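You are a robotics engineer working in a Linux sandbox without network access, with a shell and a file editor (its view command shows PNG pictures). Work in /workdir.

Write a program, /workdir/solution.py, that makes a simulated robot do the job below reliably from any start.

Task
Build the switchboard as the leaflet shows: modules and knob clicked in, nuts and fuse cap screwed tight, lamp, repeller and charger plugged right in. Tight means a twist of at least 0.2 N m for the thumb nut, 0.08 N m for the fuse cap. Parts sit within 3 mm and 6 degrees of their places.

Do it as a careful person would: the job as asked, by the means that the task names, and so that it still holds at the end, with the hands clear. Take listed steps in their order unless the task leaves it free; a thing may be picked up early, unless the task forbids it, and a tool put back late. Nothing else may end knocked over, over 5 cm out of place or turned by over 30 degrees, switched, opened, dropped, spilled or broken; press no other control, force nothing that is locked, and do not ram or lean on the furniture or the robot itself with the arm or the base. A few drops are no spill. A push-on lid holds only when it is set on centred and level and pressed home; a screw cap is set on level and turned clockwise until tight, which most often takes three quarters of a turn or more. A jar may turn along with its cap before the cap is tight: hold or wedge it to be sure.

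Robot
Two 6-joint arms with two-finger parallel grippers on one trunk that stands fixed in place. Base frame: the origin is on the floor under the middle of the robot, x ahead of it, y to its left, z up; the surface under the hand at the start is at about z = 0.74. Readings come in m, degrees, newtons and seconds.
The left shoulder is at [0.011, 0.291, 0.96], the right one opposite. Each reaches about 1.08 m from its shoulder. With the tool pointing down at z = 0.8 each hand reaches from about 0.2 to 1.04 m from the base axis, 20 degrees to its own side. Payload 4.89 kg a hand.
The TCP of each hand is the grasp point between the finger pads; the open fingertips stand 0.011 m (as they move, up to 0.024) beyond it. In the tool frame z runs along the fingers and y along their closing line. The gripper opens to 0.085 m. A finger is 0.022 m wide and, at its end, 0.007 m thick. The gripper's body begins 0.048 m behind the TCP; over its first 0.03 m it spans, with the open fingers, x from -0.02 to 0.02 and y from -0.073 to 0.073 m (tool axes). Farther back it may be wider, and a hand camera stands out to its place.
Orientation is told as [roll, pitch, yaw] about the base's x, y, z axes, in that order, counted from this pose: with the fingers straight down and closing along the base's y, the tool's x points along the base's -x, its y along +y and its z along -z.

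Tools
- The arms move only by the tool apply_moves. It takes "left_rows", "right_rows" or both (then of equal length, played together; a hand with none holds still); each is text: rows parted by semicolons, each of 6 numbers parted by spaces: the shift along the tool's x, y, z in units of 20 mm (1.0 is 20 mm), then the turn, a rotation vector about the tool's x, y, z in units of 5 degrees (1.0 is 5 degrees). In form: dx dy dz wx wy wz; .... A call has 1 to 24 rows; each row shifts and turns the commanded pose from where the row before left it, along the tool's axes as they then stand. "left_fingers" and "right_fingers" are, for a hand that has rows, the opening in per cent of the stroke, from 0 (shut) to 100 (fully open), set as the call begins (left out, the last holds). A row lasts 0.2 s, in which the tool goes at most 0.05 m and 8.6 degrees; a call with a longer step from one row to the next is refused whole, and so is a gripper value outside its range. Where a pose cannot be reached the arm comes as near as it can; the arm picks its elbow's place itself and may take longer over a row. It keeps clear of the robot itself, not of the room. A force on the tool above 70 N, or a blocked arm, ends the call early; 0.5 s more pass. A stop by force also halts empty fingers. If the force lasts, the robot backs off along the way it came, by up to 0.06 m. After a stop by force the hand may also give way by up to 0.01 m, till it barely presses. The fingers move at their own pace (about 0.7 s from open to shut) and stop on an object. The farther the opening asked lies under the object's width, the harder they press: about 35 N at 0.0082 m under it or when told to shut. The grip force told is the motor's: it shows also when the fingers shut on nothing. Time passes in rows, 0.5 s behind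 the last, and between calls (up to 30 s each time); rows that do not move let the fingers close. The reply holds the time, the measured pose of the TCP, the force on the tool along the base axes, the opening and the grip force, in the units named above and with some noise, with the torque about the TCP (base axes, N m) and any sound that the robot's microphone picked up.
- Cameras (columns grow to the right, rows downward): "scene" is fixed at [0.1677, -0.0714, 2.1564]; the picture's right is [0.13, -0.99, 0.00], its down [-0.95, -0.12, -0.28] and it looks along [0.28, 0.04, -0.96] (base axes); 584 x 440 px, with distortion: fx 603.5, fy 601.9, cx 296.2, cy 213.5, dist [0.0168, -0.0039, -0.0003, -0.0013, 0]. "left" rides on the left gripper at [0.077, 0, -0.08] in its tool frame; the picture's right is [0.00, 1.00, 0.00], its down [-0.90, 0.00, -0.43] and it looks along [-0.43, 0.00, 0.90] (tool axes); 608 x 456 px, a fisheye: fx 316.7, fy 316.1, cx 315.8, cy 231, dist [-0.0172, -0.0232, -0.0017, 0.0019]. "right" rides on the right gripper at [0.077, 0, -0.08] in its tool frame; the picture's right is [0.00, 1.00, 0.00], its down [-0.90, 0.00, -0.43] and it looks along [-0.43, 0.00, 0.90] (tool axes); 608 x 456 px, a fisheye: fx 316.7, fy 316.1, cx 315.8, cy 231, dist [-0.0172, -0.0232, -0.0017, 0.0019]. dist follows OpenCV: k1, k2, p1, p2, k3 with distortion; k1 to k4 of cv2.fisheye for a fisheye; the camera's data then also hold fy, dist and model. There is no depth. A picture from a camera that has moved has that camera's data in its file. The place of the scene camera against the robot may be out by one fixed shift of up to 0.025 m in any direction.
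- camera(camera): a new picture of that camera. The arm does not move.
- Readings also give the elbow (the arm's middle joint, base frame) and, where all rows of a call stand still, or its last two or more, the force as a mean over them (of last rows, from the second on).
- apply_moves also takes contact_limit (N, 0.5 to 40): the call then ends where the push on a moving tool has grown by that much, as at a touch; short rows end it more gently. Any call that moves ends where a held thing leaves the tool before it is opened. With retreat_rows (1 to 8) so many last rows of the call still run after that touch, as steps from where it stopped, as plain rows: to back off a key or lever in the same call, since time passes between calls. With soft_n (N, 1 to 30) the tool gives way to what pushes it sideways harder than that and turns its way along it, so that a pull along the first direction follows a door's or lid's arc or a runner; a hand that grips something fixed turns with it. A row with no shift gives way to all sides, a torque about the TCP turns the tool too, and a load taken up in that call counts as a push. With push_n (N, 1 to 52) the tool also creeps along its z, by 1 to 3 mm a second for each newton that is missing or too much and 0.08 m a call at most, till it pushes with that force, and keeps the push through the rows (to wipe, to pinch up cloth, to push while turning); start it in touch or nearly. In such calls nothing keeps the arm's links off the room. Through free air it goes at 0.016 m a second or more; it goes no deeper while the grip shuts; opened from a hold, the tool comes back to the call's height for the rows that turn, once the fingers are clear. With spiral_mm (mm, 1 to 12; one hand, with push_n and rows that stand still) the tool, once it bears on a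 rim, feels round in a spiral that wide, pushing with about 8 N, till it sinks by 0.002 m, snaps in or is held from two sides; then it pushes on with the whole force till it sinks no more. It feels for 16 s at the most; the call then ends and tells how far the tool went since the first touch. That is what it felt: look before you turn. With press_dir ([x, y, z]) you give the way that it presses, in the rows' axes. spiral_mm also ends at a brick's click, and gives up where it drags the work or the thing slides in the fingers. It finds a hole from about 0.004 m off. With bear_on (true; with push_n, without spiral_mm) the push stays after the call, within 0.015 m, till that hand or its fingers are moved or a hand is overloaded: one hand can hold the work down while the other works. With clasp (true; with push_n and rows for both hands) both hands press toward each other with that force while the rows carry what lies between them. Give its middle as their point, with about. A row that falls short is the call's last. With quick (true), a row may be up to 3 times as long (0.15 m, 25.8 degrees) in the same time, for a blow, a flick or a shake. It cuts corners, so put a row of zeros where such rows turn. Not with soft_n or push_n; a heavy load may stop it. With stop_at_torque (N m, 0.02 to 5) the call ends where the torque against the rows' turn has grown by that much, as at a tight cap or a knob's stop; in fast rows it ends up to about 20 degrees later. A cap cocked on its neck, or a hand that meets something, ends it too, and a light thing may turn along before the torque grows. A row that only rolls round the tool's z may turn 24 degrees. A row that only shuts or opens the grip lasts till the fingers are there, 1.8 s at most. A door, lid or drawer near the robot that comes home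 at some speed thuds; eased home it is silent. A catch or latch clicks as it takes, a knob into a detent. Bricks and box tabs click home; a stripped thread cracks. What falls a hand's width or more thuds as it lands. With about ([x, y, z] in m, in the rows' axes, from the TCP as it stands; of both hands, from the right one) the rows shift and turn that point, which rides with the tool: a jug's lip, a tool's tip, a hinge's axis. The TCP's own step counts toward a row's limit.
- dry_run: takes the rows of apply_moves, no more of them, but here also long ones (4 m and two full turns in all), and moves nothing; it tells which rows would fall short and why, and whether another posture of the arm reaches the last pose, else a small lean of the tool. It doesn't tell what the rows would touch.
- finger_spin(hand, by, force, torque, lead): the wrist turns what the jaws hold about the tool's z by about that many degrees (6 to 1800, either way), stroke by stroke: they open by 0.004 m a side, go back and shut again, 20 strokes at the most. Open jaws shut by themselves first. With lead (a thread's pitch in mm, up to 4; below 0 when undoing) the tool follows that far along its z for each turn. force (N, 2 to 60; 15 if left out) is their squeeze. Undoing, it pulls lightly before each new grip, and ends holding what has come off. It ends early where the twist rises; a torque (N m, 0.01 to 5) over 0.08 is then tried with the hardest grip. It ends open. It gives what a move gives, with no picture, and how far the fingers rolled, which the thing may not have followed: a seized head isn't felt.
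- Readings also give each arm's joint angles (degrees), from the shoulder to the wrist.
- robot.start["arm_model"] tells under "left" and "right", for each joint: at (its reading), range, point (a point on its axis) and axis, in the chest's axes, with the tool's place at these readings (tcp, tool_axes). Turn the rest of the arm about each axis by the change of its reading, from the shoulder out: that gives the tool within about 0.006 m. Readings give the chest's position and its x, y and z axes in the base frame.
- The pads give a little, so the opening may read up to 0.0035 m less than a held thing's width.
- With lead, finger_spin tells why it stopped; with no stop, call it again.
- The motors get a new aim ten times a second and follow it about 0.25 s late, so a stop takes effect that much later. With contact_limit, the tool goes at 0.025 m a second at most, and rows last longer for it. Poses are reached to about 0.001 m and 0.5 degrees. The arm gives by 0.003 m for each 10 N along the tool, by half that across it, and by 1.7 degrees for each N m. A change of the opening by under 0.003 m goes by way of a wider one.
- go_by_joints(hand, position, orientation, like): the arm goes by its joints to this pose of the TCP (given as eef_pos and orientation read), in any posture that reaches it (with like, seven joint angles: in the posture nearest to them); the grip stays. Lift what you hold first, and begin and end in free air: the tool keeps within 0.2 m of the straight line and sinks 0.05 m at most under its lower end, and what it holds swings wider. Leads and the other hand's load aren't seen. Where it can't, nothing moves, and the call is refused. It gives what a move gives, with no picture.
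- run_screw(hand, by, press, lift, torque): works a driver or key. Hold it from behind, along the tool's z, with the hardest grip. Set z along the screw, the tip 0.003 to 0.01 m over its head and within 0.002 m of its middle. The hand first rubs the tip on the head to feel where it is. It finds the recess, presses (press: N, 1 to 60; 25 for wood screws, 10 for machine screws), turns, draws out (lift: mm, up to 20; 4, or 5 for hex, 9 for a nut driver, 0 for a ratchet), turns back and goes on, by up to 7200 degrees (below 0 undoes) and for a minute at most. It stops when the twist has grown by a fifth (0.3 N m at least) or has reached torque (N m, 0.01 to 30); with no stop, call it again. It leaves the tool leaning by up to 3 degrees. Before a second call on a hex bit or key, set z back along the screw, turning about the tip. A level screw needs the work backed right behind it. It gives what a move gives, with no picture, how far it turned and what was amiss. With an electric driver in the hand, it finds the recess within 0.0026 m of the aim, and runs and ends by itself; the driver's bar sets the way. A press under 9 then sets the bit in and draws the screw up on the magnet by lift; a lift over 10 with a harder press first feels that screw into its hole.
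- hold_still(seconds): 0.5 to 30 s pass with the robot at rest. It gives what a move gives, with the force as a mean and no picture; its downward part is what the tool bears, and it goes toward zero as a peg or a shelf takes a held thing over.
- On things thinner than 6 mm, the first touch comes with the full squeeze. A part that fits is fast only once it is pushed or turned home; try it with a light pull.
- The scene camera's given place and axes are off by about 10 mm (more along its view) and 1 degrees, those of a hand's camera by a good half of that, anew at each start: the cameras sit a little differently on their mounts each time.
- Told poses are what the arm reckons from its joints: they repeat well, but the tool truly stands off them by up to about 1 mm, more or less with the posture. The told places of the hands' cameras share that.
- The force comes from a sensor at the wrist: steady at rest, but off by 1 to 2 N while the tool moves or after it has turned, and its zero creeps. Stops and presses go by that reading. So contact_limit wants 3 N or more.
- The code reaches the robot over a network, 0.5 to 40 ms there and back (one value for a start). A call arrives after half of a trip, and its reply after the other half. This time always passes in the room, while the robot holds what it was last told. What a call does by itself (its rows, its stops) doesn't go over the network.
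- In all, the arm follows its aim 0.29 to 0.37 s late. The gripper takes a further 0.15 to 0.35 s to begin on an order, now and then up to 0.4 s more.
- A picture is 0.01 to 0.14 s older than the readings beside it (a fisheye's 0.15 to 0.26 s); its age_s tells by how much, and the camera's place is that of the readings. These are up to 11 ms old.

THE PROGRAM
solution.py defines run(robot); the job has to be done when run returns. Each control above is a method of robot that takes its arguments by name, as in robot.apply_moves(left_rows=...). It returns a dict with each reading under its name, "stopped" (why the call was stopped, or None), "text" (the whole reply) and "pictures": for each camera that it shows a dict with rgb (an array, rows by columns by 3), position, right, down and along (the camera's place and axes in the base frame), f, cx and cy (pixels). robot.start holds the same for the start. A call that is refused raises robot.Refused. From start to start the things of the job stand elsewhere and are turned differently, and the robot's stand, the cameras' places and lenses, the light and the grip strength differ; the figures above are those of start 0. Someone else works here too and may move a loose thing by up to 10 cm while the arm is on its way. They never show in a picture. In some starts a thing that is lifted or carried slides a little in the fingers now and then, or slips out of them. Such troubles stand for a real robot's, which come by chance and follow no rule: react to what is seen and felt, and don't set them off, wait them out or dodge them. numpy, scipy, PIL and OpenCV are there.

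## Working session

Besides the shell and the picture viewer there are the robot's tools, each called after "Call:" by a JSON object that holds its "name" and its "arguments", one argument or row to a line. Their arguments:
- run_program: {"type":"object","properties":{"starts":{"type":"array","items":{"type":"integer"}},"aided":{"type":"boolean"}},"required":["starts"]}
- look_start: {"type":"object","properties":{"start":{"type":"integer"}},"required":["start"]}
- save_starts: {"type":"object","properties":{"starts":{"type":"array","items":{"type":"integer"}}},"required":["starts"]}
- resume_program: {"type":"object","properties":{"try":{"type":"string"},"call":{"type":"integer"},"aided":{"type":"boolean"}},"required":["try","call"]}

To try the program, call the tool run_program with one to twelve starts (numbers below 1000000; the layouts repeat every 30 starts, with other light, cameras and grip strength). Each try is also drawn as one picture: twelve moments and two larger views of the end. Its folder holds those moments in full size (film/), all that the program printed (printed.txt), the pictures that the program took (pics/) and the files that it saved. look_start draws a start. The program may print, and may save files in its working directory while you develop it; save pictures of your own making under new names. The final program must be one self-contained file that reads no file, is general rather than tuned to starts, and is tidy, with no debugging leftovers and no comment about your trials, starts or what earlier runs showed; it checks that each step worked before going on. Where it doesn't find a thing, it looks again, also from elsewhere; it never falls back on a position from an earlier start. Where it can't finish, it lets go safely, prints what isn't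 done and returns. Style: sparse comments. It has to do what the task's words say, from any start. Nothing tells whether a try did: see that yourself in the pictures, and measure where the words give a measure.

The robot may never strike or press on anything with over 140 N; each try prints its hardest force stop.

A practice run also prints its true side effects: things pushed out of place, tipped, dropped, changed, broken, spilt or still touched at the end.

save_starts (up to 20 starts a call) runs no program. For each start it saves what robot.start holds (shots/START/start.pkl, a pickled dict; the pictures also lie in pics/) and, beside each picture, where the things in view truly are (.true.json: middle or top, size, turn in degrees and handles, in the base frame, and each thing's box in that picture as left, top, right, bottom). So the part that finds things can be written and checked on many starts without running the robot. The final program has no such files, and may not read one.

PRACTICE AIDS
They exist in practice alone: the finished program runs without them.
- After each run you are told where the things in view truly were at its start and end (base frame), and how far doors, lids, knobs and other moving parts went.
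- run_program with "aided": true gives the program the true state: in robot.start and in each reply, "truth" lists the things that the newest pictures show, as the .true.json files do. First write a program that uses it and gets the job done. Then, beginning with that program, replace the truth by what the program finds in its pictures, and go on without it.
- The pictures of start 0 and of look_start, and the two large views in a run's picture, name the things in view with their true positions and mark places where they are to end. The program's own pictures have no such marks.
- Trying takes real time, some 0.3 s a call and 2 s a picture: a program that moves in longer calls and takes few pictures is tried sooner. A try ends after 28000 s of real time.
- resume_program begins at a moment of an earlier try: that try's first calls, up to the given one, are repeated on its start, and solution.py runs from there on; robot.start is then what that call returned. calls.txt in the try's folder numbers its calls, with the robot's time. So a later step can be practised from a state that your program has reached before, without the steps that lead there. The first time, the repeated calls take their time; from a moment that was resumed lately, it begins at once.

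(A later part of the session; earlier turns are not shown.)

Call:
{"name": "run_program", "arguments": {
  "starts": [4,5,6,7,8,9,10,11,12,13,14,15],
  "aided": true
}}

```text
start 4: the program ran to its end; ended at 78 s after 55 calls; force stops 0; side effects: none; picture: runs/008_start4/film.png
truly, at the start (base frame, m): surface box middle [0.604, 0.047, 0.777], turned -25.0 degrees; module grid middle [0.464, 0.428, 0.752], turned -95.0 degrees; cover plate middle [0.714, 0.348, 0.772], turned -95.0 degrees; cartridge fuse middle [0.495, -0.457, 0.752], turned -77.0 degrees; socket module middle [0.688, -0.17, 0.764], turned -90.0 degrees; switch module middle [0.603, -0.155, 0.766], turned -90.0 degrees; switch module middle [0.603, -0.199, 0.766], turned -90.0 degrees; socket module middle [0.688, -0.245, 0.764], turned -90.0 degrees; fuse module middle [0.603, -0.243, 0.77], turned -90.0 degrees; pilot module middle [0.603, -0.287, 0.765], turned -90.0 degrees; dimmer module middle [0.603, -0.331, 0.771], turned -90.0 degrees; switch module middle [0.638, -0.438, 0.751], turned 142.0 degrees; socket module middle [0.67, -0.316, 0.764], turned 180.0 degrees; thumb nut middle [0.502, -0.187, 0.755], turned -135.0 degrees; thumb nut middle [0.415, -0.158, 0.747], turned 168.0 degrees; fuse cap middle [0.523, -0.315, 0.76], turned -90.0 degrees
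truly, at the end (base frame, m): surface box middle [0.604, 0.047, 0.777], turned -25.0 degrees; module grid middle [0.464, 0.428, 0.752], turned -95.0 degrees; cover plate middle [0.714, 0.348, 0.772], turned -95.0 degrees; cartridge fuse middle [0.495, -0.457, 0.752], turned -77.0 degrees; socket module middle [0.688, -0.17, 0.764], turned -90.0 degrees; switch module middle [0.603, -0.155, 0.766], turned -90.0 degrees; switch module middle [0.603, -0.199, 0.766], turned -90.0 degrees; socket module middle [0.688, -0.245, 0.764], turned -90.0 degrees; fuse module middle [0.603, -0.243, 0.77], turned -90.0 degrees; pilot module middle [0.603, -0.287, 0.765], turned -90.0 degrees; dimmer module middle [0.603, -0.331, 0.771], turned -90.0 degrees; switch module middle [0.638, -0.438, 0.751], turned 142.0 degrees; socket module middle [0.67, -0.316, 0.764], turned 180.0 degrees; thumb nut middle [0.502, -0.187, 0.755], turned -135.0 degrees; thumb nut middle [0.415, -0.158, 0.747], turned 168.0 degrees; fuse cap middle [0.523, -0.315, 0.76], turned -90.0 degrees

start 5: the program ran to its end; ended at 75 s after 55 calls; force stops 0; side effects: none; picture: runs/008_start5/film.png
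truly, at the start (base frame, m): surface box middle [0.619, -0.017, 0.777], turned -100.0 degrees; module grid middle [0.481, 0.261, 0.752], turned -89.0 degrees; cover plate middle [0.737, 0.304, 0.772], turned -90.0 degrees; cartridge fuse middle [0.548, -0.489, 0.752], turned -170.0 degrees; socket module middle [0.746, -0.216, 0.764], turned -118.0 degrees; switch module middle [0.653, -0.205, 0.766], turned -90.0 degrees; switch module middle [0.653, -0.249, 0.766], turned -90.0 degrees; socket module middle [0.738, -0.295, 0.764], turned -90.0 degrees; fuse module middle [0.653, -0.293, 0.77], turned -90.0 degrees; pilot module middle [0.653, -0.337, 0.765], turned -90.0 degrees; dimmer module middle [0.653, -0.381, 0.771], turned -90.0 degrees; switch module middle [0.64, -0.475, 0.758], turned -113.0 degrees; socket module middle [0.738, -0.37, 0.764], turned -90.0 degrees; thumb nut middle [0.599, -0.197, 0.755], turned 121.0 degrees; thumb nut middle [0.526, -0.264, 0.751], turned -119.0 degrees; fuse cap middle [0.503, -0.389, 0.752], turned -96.0 degrees
truly, at the end (base frame, m): surface box middle [0.619, -0.017, 0.777], turned -100.0 degrees; module grid middle [0.481, 0.261, 0.752], turned -89.0 degrees; cover plate middle [0.737, 0.304, 0.772], turned -90.0 degrees; cartridge fuse middle [0.548, -0.489, 0.752], turned -170.0 degrees; socket module middle [0.746, -0.216, 0.764], turned -118.0 degrees; switch module middle [0.653, -0.205, 0.766], turned -90.0 degrees; switch module middle [0.653, -0.249, 0.766], turned -90.0 degrees; socket module middle [0.738, -0.295, 0.764], turned -90.0 degrees; fuse module middle [0.653, -0.293, 0.77], turned -90.0 degrees; pilot module middle [0.653, -0.337, 0.765], turned -90.0 degrees; dimmer module middle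 [0.653, -0.381, 0.771], turned -90.0 degrees; switch module middle [0.64, -0.475, 0.758], turned -113.0 degrees; socket module middle [0.738, -0.37, 0.764], turned -90.0 degrees; thumb nut middle [0.599, -0.197, 0.755], turned 121.0 degrees; thumb nut middle [0.526, -0.264, 0.751], turned -119.0 degrees; fuse cap middle [0.503, -0.389, 0.752], turned -96.0 degrees

start 6: the program ran to its end; ended at 75 s after 55 calls; force stops 0; side effects: none; picture: runs/008_start6/film.png
truly, at the start (base frame, m): surface box middle [0.452, -0.012, 0.777], turned -141.0 degrees; module grid middle [0.44, 0.284, 0.753], turned -136.0 degrees; cover plate middle [0.705, 0.392, 0.759], turned 13.0 degrees; cartridge fuse middle [0.44, -0.509, 0.752], turned -166.0 degrees; socket module middle [0.688, -0.22, 0.764], turned -90.0 degrees; switch module middle [0.603, -0.205, 0.766], turned -90.0 degrees; switch module middle [0.603, -0.249, 0.766], turned -90.0 degrees; socket module middle [0.709, -0.289, 0.764], turned -15.0 degrees; fuse module middle [0.617, -0.293, 0.77], turned -70.0 degrees; pilot module middle [0.603, -0.337, 0.765], turned -90.0 degrees; dimmer module middle [0.603, -0.381, 0.771], turned -90.0 degrees; switch module middle [0.603, -0.425, 0.766], turned -90.0 degrees; socket module middle [0.688, -0.37, 0.764], turned -90.0 degrees; thumb nut middle [0.443, -0.201, 0.747], turned 68.0 degrees; thumb nut middle [0.536, -0.278, 0.755], turned -86.0 degrees; fuse cap middle [0.521, -0.332, 0.76], turned 128.0 degrees
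truly, at the end (base frame, m): surface box middle [0.452, -0.012, 0.777], turned -141.0 degrees; module grid middle [0.44, 0.284, 0.753], turned -136.0 degrees; cover plate middle [0.705, 0.392, 0.759], turned 13.0 degrees; cartridge fuse middle [0.44, -0.509, 0.752], turned -166.0 degrees; socket module middle [0.688, -0.22, 0.764], turned -90.0 degrees; switch module middle [0.603, -0.205, 0.766], turned -90.0 degrees; switch module middle [0.603, -0.249, 0.766], turned -90.0 degrees; socket module middle [0.709, -0.289, 0.764], turned -15.0 degrees; fuse module middle [0.617, -0.293, 0.77], turned -70.0 degrees; pilot module middle [0.603, -0.337, 0.765], turned -90.0 degrees; dimmer module middle [0.603, -0.381, 0.771], turned -90.0 degrees; switch module middle [0.603, -0.425, 0.766], turned -90.0 degrees; socket module middle [0.688, -0.37, 0.764], turned -90.0 degrees; thumb nut middle [0.443, -0.201, 0.747], turned 68.0 degrees; thumb nut middle [0.536, -0.278, 0.755], turned -86.0 degrees; fuse cap middle [0.521, -0.332, 0.76], turned 128.0 degrees

start 7: the program ran to its end; ended at 77 s after 55 calls; force stops 0; side effects: none; picture: runs/008_start7/film.png
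truly, at the start (base frame, m): surface box middle [0.565, 0.035, 0.777], turned -90.0 degrees; module grid middle [0.593, 0.383, 0.757], turned 111.0 degrees; cover plate middle [0.826, 0.363, 0.772], turned -90.0 degrees; cartridge fuse middle [0.59, -0.366, 0.76], turned 56.0 degrees; socket module middle [0.788, -0.17, 0.764], turned -90.0 degrees; switch module middle [0.681, -0.132, 0.766], turned -112.0 degrees; switch module middle [0.703, -0.199, 0.766], turned -90.0 degrees; socket module middle [0.788, -0.245, 0.764], turned -90.0 degrees; fuse module middle [0.682, -0.248, 0.77], turned 95.0 degrees; pilot module middle [0.703, -0.287, 0.765], turned -90.0 degrees; dimmer module middle [0.703, -0.331, 0.771], turned -90.0 degrees; switch module middle [0.702, -0.426, 0.758], turned -152.0 degrees; socket module middle [0.788, -0.32, 0.764], turned -90.0 degrees; thumb nut middle [0.499, -0.137, 0.747], turned -172.0 degrees; thumb nut middle [0.469, -0.186, 0.747], turned -19.0 degrees; fuse cap middle [0.427, -0.293, 0.752], turned -53.0 degrees
truly, at the end (base frame, m): surface box middle [0.565, 0.035, 0.777], turned -90.0 degrees; module grid middle [0.593, 0.383, 0.757], turned 111.0 degrees; cover plate middle [0.826, 0.363, 0.772], turned -90.0 degrees; cartridge fuse middle [0.59, -0.366, 0.76], turned 56.0 degrees; socket module middle [0.788, -0.17, 0.764], turned -90.0 degrees; switch module middle [0.681, -0.132, 0.766], turned -112.0 degrees; switch module middle [0.703, -0.199, 0.766], turned -90.0 degrees; socket module middle [0.788, -0.245, 0.764], turned -90.0 degrees; fuse module middle [0.682, -0.248, 0.77], turned 95.0 degrees; pilot module middle [0.703, -0.287, 0.765], turned -90.0 degrees; dimmer module middle [0.703, -0.331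, 0.771], turned -90.0 degrees; switch module middle [0.702, -0.426, 0.758], turned -152.0 degrees; socket module middle [0.788, -0.32, 0.764], turned -90.0 degrees; thumb nut middle [0.499, -0.137, 0.747], turned -172.0 degrees; thumb nut middle [0.469, -0.186, 0.747], turned -19.0 degrees; fuse cap middle [0.427, -0.293, 0.752], turned -53.0 degrees

start 8: the program ran to its end; ended at 76 s after 55 calls; force stops 0; side effects: none; picture: runs/008_start8/film.png
truly, at the start (base frame, m): surface box middle [0.533, -0.056, 0.777], turned 178.0 degrees; module grid middle [0.485, 0.237, 0.756], turned 4.0 degrees; cover plate middle [0.686, 0.278, 0.772], turned -88.0 degrees; cartridge fuse middle [0.536, -0.533, 0.752], turned 94.0 degrees; socket module middle [0.688, -0.27, 0.764], turned -90.0 degrees; switch module middle [0.603, -0.255, 0.766], turned -90.0 degrees; switch module middle [0.603, -0.299, 0.766], turned -90.0 degrees; socket module middle [0.688, -0.345, 0.764], turned -90.0 degrees; fuse module middle [0.603, -0.343, 0.77], turned -90.0 degrees; pilot module middle [0.603, -0.387, 0.765], turned -90.0 degrees; dimmer module middle [0.624, -0.458, 0.771], turned -31.0 degrees; switch module middle [0.598, -0.548, 0.758], turned -152.0 degrees; socket module middle [0.688, -0.42, 0.764], turned -90.0 degrees; thumb nut middle [0.517, -0.223, 0.751], turned 69.0 degrees; thumb nut middle [0.446, -0.345, 0.747], turned -144.0 degrees; fuse cap middle [0.51, -0.407, 0.76], turned 13.0 degrees
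truly, at the end (base frame, m): surface box middle [0.533, -0.056, 0.777], turned 178.0 degrees; module grid middle [0.485, 0.237, 0.756], turned 4.0 degrees; cover plate middle [0.686, 0.278, 0.772], turned -88.0 degrees; cartridge fuse middle [0.536, -0.533, 0.752], turned 94.0 degrees; socket module middle [0.688, -0.27, 0.764], turned -90.0 degrees; switch module middle [0.603, -0.255, 0.766], turned -90.0 degrees; switch module middle [0.603, -0.299, 0.766], turned -90.0 degrees; socket module middle [0.688, -0.345, 0.764], turned -90.0 degrees; fuse module middle [0.603, -0.343, 0.77], turned -90.0 degrees; pilot module middle [0.603, -0.387, 0.765], turned -90.0 degrees; dimmer module middle [0.624, -0.458, 0.771], turned -31.0 degrees; switch module middle [0.598, -0.548, 0.758], turned -152.0 degrees; socket module middle [0.688, -0.42, 0.764], turned -90.0 degrees; thumb nut middle [0.517, -0.223, 0.751], turned 69.0 degrees; thumb nut middle [0.446, -0.345, 0.747], turned -144.0 degrees; fuse cap middle [0.51, -0.407, 0.76], turned 13.0 degrees

start 9: the program ran to its end; ended at 77 s after 55 calls; force stops 0; side effects: none; picture: runs/008_start9/film.png
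truly, at the start (base frame, m): surface box middle [0.439, 0.024, 0.777], turned -23.0 degrees; module grid middle [0.494, 0.386, 0.759], turned 52.0 degrees; cover plate middle [0.701, 0.375, 0.772], turned -91.0 degrees; cartridge fuse middle [0.583, -0.433, 0.752], turned 11.0 degrees; socket module middle [0.702, -0.139, 0.764], turned 42.0 degrees; switch module middle [0.625, -0.134, 0.766], turned -33.0 degrees; switch module middle [0.603, -0.199, 0.766], turned -90.0 degrees; socket module middle [0.674, -0.24, 0.764], turned 103.0 degrees; fuse module middle [0.603, -0.243, 0.77], turned -90.0 degrees; pilot module middle [0.603, -0.287, 0.765], turned -90.0 degrees; dimmer module middle [0.603, -0.331, 0.771], turned -90.0 degrees; switch module middle [0.603, -0.375, 0.766], turned -90.0 degrees; socket module middle [0.688, -0.32, 0.764], turned -90.0 degrees; thumb nut middle [0.501, -0.184, 0.755], turned 5.0 degrees; thumb nut middle [0.477, -0.236, 0.751], turned 98.0 degrees; fuse cap middle [0.434, -0.307, 0.752], turned -46.0 degrees
truly, at the end (base frame, m): surface box middle [0.439, 0.024, 0.777], turned -23.0 degrees; module grid middle [0.494, 0.386, 0.759], turned 52.0 degrees; cover plate middle [0.701, 0.375, 0.772], turned -91.0 degrees; cartridge fuse middle [0.583, -0.433, 0.752], turned 11.0 degrees; socket module middle [0.702, -0.139, 0.764], turned 42.0 degrees; switch module middle [0.625, -0.134, 0.766], turned -33.0 degrees; switch module middle [0.603, -0.199, 0.766], turned -90.0 degrees; socket module middle [0.674, -0.24, 0.764], turned 103.0 degrees; fuse module middle [0.603, -0.243, 0.77], turned -90.0 degrees; pilot module middle [0.603, -0.287, 0.765], turned -90.0 degrees; dimmer module middle [0.603, -0.331,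 0.771], turned -90.0 degrees; switch module middle [0.603, -0.375, 0.766], turned -90.0 degrees; socket module middle [0.688, -0.32, 0.764], turned -90.0 degrees; thumb nut middle [0.501, -0.184, 0.755], turned 5.0 degrees; thumb nut middle [0.477, -0.236, 0.751], turned 98.0 degrees; fuse cap middle [0.434, -0.307, 0.752], turned -46.0 degrees

start 10: the program ran to its end; ended at 76 s after 55 calls; force stops 0; side effects: none; picture: runs/008_start10/film.png
truly, at the start (base frame, m): surface box middle [0.562, 0.025, 0.777], turned 8.0 degrees; module grid middle [0.574, 0.308, 0.755], turned 155.0 degrees; cover plate middle [0.821, 0.319, 0.772], turned -93.0 degrees; cartridge fuse middle [0.588, -0.399, 0.76], turned 118.0 degrees; socket module middle [0.788, -0.17, 0.764], turned -90.0 degrees; switch module middle [0.691, -0.133, 0.766], turned 80.0 degrees; switch module middle [0.703, -0.199, 0.766], turned -90.0 degrees; socket module middle [0.788, -0.245, 0.764], turned -90.0 degrees; fuse module middle [0.703, -0.243, 0.77], turned -90.0 degrees; pilot module middle [0.703, -0.287, 0.765], turned -90.0 degrees; dimmer module middle [0.703, -0.331, 0.771], turned -90.0 degrees; switch module middle [0.697, -0.394, 0.766], turned 75.0 degrees; socket module middle [0.788, -0.32, 0.764], turned -90.0 degrees; thumb nut middle [0.627, -0.192, 0.755], turned 58.0 degrees; thumb nut middle [0.477, -0.204, 0.747], turned -74.0 degrees; fuse cap middle [0.599, -0.34, 0.76], turned -105.0 degrees
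truly, at the end (base frame, m): surface box middle [0.562, 0.025, 0.777], turned 8.0 degrees; module grid middle [0.574, 0.308, 0.755], turned 155.0 degrees; cover plate middle [0.821, 0.319, 0.772], turned -93.0 degrees; cartridge fuse middle [0.588, -0.399, 0.76], turned 118.0 degrees; socket module middle [0.788, -0.17, 0.764], turned -90.0 degrees; switch module middle [0.691, -0.133, 0.766], turned 80.0 degrees; switch module middle [0.703, -0.199, 0.766], turned -90.0 degrees; socket module middle [0.788, -0.245, 0.764], turned -90.0 degrees; fuse module middle [0.703, -0.243, 0.77], turned -90.0 degrees; pilot module middle [0.703, -0.287, 0.765], turned -90.0 degrees; dimmer module middle [0.703, -0.331, 0.771], turned -90.0 degrees; switch module middle [0.697, -0.394, 0.766], turned 75.0 degrees; socket module middle [0.788, -0.32, 0.764], turned -90.0 degrees; thumb nut middle [0.627, -0.192, 0.755], turned 58.0 degrees; thumb nut middle [0.477, -0.204, 0.747], turned -74.0 degrees; fuse cap middle [0.599, -0.34, 0.76], turned -105.0 degrees

start 11: the program ran to its end; ended at 78 s after 55 calls; force stops 0; side effects: none; picture: runs/008_start11/film.png
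truly, at the start (base frame, m): surface box middle [0.752, 0.0, 0.777], turned 12.0 degrees; module grid middle [0.48, 0.292, 0.752], turned -41.0 degrees; cover plate middle [0.774, 0.318, 0.772], turned -102.0 degrees; cartridge fuse middle [0.654, -0.449, 0.752], turned -26.0 degrees; socket module middle [0.788, -0.17, 0.764], turned -90.0 degrees; switch module middle [0.703, -0.155, 0.766], turned -90.0 degrees; switch module middle [0.703, -0.199, 0.766], turned -90.0 degrees; socket module middle [0.788, -0.245, 0.764], turned -90.0 degrees; fuse module middle [0.703, -0.243, 0.77], turned -90.0 degrees; pilot module middle [0.703, -0.287, 0.765], turned -90.0 degrees; dimmer module middle [0.703, -0.331, 0.771], turned -90.0 degrees; switch module middle [0.703, -0.375, 0.766], turned -90.0 degrees; socket module middle [0.788, -0.32, 0.764], turned -90.0 degrees; thumb nut middle [0.489, -0.166, 0.747], turned -138.0 degrees; thumb nut middle [0.63, -0.249, 0.755], turned -127.0 degrees; fuse cap middle [0.647, -0.313, 0.76], turned -22.0 degrees
truly, at the end (base frame, m): surface box middle [0.752, 0.0, 0.777], turned 12.0 degrees; module grid middle [0.48, 0.292, 0.752], turned -41.0 degrees; cover plate middle [0.774, 0.318, 0.772], turned -102.0 degrees; cartridge fuse middle [0.654, -0.449, 0.752], turned -26.0 degrees; socket module middle [0.788, -0.17, 0.764], turned -90.0 degrees; switch module middle [0.703, -0.155, 0.766], turned -90.0 degrees; switch module middle [0.703, -0.199, 0.766], turned -90.0 degrees; socket module middle [0.788, -0.245, 0.764], turned -90.0 degrees; fuse module middle [0.703, -0.243, 0.77], turned -90.0 degrees; pilot module middle [0.703, -0.287, 0.765], turned -90.0 degrees; dimmer module middle [0.703, -0.331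, 0.771], turned -90.0 degrees; switch module middle [0.703, -0.375, 0.766], turned -90.0 degrees; socket module middle [0.788, -0.32, 0.764], turned -90.0 degrees; thumb nut middle [0.489, -0.166, 0.747], turned -138.0 degrees; thumb nut middle [0.63, -0.249, 0.755], turned -127.0 degrees; fuse cap middle [0.647, -0.313, 0.76], turned -22.0 degrees

start 12: the program ran to its end; ended at 76 s after 55 calls; force stops 0; side effects: none; picture: runs/008_start12/film.png
truly, at the start (base frame, m): surface box middle [0.681, -0.079, 0.777], turned -83.0 degrees; module grid middle [0.392, 0.0, 0.747], turned -85.0 degrees; cover plate middle [0.678, 0.236, 0.772], turned -91.0 degrees; cartridge fuse middle [0.539, -0.498, 0.76], turned 38.0 degrees; socket module middle [0.688, -0.27, 0.764], turned -90.0 degrees; switch module middle [0.603, -0.255, 0.766], turned -90.0 degrees; switch module middle [0.603, -0.299, 0.766], turned -90.0 degrees; socket module middle [0.688, -0.345, 0.764], turned -90.0 degrees; fuse module middle [0.603, -0.343, 0.77], turned -90.0 degrees; pilot module middle [0.622, -0.395, 0.765], turned 132.0 degrees; dimmer module middle [0.573, -0.46, 0.771], turned 80.0 degrees; switch module middle [0.442, -0.552, 0.758], turned 24.0 degrees; socket module middle [0.688, -0.42, 0.764], turned -90.0 degrees; thumb nut middle [0.535, -0.273, 0.755], turned -59.0 degrees; thumb nut middle [0.441, -0.26, 0.747], turned 175.0 degrees; fuse cap middle [0.426, -0.331, 0.752], turned -176.0 degrees
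truly, at the end (base frame, m): surface box middle [0.681, -0.079, 0.777], turned -83.0 degrees; module grid middle [0.392, 0.0, 0.747], turned -85.0 degrees; cover plate middle [0.678, 0.236, 0.772], turned -91.0 degrees; cartridge fuse middle [0.539, -0.498, 0.76], turned 38.0 degrees; socket module middle [0.688, -0.27, 0.764], turned -90.0 degrees; switch module middle [0.603, -0.255, 0.766], turned -90.0 degrees; switch module middle [0.603, -0.299, 0.766], turned -90.0 degrees; socket module middle [0.688, -0.345, 0.764], turned -90.0 degrees; fuse module middle [0.603, -0.343, 0.77], turned -90.0 degrees; pilot module middle [0.622, -0.395, 0.765], turned 132.0 degrees; dimmer module middle [0.573, -0.46, 0.771], turned 80.0 degrees; switch module middle [0.442, -0.552, 0.758], turned 24.0 degrees; socket module middle [0.688, -0.42, 0.764], turned -90.0 degrees; thumb nut middle [0.535, -0.273, 0.755], turned -59.0 degrees; thumb nut middle [0.441, -0.26, 0.747], turned 175.0 degrees; fuse cap middle [0.426, -0.331, 0.752], turned -176.0 degrees

start 13: the program ran to its end; ended at 78 s after 55 calls; force stops 0; side effects: none; picture: runs/008_start13/film.png
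truly, at the start (base frame, m): surface box middle [0.46, 0.077, 0.777], turned -1.0 degrees; module grid middle [0.48, 0.344, 0.756], turned -162.0 degrees; cover plate middle [0.719, 0.349, 0.772], turned -93.0 degrees; cartridge fuse middle [0.477, -0.443, 0.752], turned -154.0 degrees; socket module middle [0.688, -0.17, 0.764], turned -90.0 degrees; switch module middle [0.549, -0.12, 0.765], turned 167.0 degrees; switch module middle [0.603, -0.199, 0.766], turned -90.0 degrees; socket module middle [0.688, -0.245, 0.764], turned -90.0 degrees; fuse module middle [0.603, -0.243, 0.77], turned -90.0 degrees; pilot module middle [0.603, -0.287, 0.765], turned -90.0 degrees; dimmer module middle [0.61, -0.351, 0.771], turned -84.0 degrees; switch module middle [0.607, -0.43, 0.758], turned -93.0 degrees; socket module middle [0.688, -0.32, 0.764], turned -90.0 degrees; thumb nut middle [0.412, -0.237, 0.747], turned 132.0 degrees; thumb nut middle [0.523, -0.225, 0.755], turned -90.0 degrees; fuse cap middle [0.387, -0.181, 0.752], turned -19.0 degrees
truly, at the end (base frame, m): surface box middle [0.46, 0.077, 0.777], turned -1.0 degrees; module grid middle [0.48, 0.344, 0.756], turned -162.0 degrees; cover plate middle [0.719, 0.349, 0.772], turned -93.0 degrees; cartridge fuse middle [0.477, -0.443, 0.752], turned -154.0 degrees; socket module middle [0.688, -0.17, 0.764], turned -90.0 degrees; switch module middle [0.549, -0.12, 0.765], turned 167.0 degrees; switch module middle [0.603, -0.199, 0.766], turned -90.0 degrees; socket module middle [0.688, -0.245, 0.764], turned -90.0 degrees; fuse module middle [0.603, -0.243, 0.77], turned -90.0 degrees; pilot module middle [0.603, -0.287, 0.765], turned -90.0 degrees; dimmer module middle [0.61, -0.351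, 0.771], turned -84.0 degrees; switch module middle [0.607, -0.43, 0.758], turned -93.0 degrees; socket module middle [0.688, -0.32, 0.764], turned -90.0 degrees; thumb nut middle [0.412, -0.237, 0.747], turned 132.0 degrees; thumb nut middle [0.523, -0.225, 0.755], turned -90.0 degrees; fuse cap middle [0.387, -0.181, 0.752], turned -19.0 degrees

start 14: the program ran to its end; ended at 76 s after 55 calls; force stops 0; side effects: none; picture: runs/008_start14/film.png
truly, at the start (base frame, m): surface box middle [0.54, 0.024, 0.777], turned -1.0 degrees; module grid middle [0.593, 0.276, 0.759], turned -57.0 degrees; cover plate middle [0.801, 0.281, 0.772], turned -90.0 degrees; cartridge fuse middle [0.682, -0.445, 0.752], turned -128.0 degrees; socket module middle [0.774, -0.151, 0.764], turned -49.0 degrees; switch module middle [0.703, -0.155, 0.766], turned -90.0 degrees; switch module middle [0.703, -0.199, 0.766], turned -90.0 degrees; socket module middle [0.772, -0.236, 0.764], turned 131.0 degrees; fuse module middle [0.703, -0.243, 0.77], turned -90.0 degrees; pilot module middle [0.703, -0.287, 0.765], turned -90.0 degrees; dimmer module middle [0.703, -0.331, 0.771], turned -90.0 degrees; switch module middle [0.773, -0.502, 0.758], turned 124.0 degrees; socket module middle [0.78, -0.357, 0.764], turned 58.0 degrees; thumb nut middle [0.47, -0.12, 0.747], turned -155.0 degrees; thumb nut middle [0.574, -0.225, 0.75], turned 99.0 degrees; fuse cap middle [0.597, -0.3, 0.76], turned -157.0 degrees
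truly, at the end (base frame, m): surface box middle [0.54, 0.024, 0.777], turned -1.0 degrees; module grid middle [0.593, 0.276, 0.759], turned -57.0 degrees; cover plate middle [0.801, 0.281, 0.772], turned -90.0 degrees; cartridge fuse middle [0.682, -0.445, 0.752], turned -128.0 degrees; socket module middle [0.774, -0.151, 0.764], turned -49.0 degrees; switch module middle [0.703, -0.155, 0.766], turned -90.0 degrees; switch module middle [0.703, -0.199, 0.766], turned -90.0 degrees; socket module middle [0.772, -0.236, 0.764], turned 131.0 degrees; fuse module middle [0.703, -0.243, 0.77], turned -90.0 degrees; pilot module middle [0.703, -0.287, 0.765], turned -90.0 degrees; dimmer module middle [0.703, -0.331, 0.771], turned -90.0 degrees; switch module middle [0.773, -0.502, 0.758], turned 124.0 degrees; socket module middle [0.78, -0.357, 0.764], turned 58.0 degrees; thumb nut middle [0.47, -0.12, 0.747], turned -155.0 degrees; thumb nut middle [0.574, -0.225, 0.75], turned 99.0 degrees; fuse cap middle [0.597, -0.3, 0.76], turned -157.0 degrees

start 15: the program ran to its end; ended at 75 s after 55 calls; force stops 0; side effects: none; picture: runs/008_start15/film.png
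truly, at the start (base frame, m): surface box middle [0.615, 0.058, 0.777], turned -4.0 degrees; module grid middle [0.486, 0.367, 0.758], turned 50.0 degrees; cover plate middle [0.709, 0.342, 0.772], turned -95.0 degrees; cartridge fuse middle [0.66, -0.451, 0.752], turned -8.0 degrees; socket module middle [0.683, -0.158, 0.764], turned -60.0 degrees; switch module middle [0.599, -0.114, 0.763], turned 10.0 degrees; switch module middle [0.603, -0.199, 0.766], turned -90.0 degrees; socket module middle [0.701, -0.254, 0.764], turned -93.0 degrees; fuse module middle [0.603, -0.243, 0.77], turned -90.0 degrees; pilot module middle [0.603, -0.287, 0.765], turned -90.0 degrees; dimmer module middle [0.603, -0.331, 0.771], turned -90.0 degrees; switch module middle [0.653, -0.507, 0.758], turned -99.0 degrees; socket module middle [0.686, -0.342, 0.764], turned -127.0 degrees; thumb nut middle [0.526, -0.187, 0.755], turned 146.0 degrees; thumb nut middle [0.502, -0.239, 0.755], turned 61.0 degrees; fuse cap middle [0.516, -0.345, 0.76], turned 143.0 degrees
truly, at the end (base frame, m): surface box middle [0.615, 0.058, 0.777], turned -4.0 degrees; module grid middle [0.486, 0.367, 0.758], turned 50.0 degrees; cover plate middle [0.709, 0.342, 0.772], turned -95.0 degrees; cartridge fuse middle [0.66, -0.451, 0.752], turned -8.0 degrees; socket module middle [0.683, -0.158, 0.764], turned -60.0 degrees; switch module middle [0.599, -0.114, 0.763], turned 10.0 degrees; switch module middle [0.603, -0.199, 0.766], turned -90.0 degrees; socket module middle [0.701, -0.254, 0.764], turned -93.0 degrees; fuse module middle [0.603, -0.243, 0.77], turned -90.0 degrees; pilot module middle [0.603, -0.287, 0.765], turned -90.0 degrees; dimmer module middle [0.603, -0.331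, 0.771], turned -90.0 degrees; switch module middle [0.653, -0.507, 0.758], turned -99.0 degrees; socket module middle [0.686, -0.342, 0.764], turned -127.0 degrees; thumb nut middle [0.526, -0.187, 0.755], turned 146.0 degrees; thumb nut middle [0.502, -0.239, 0.755], turned 61.0 degrees; fuse cap middle [0.516, -0.345, 0.76], turned 143.0 degrees
```

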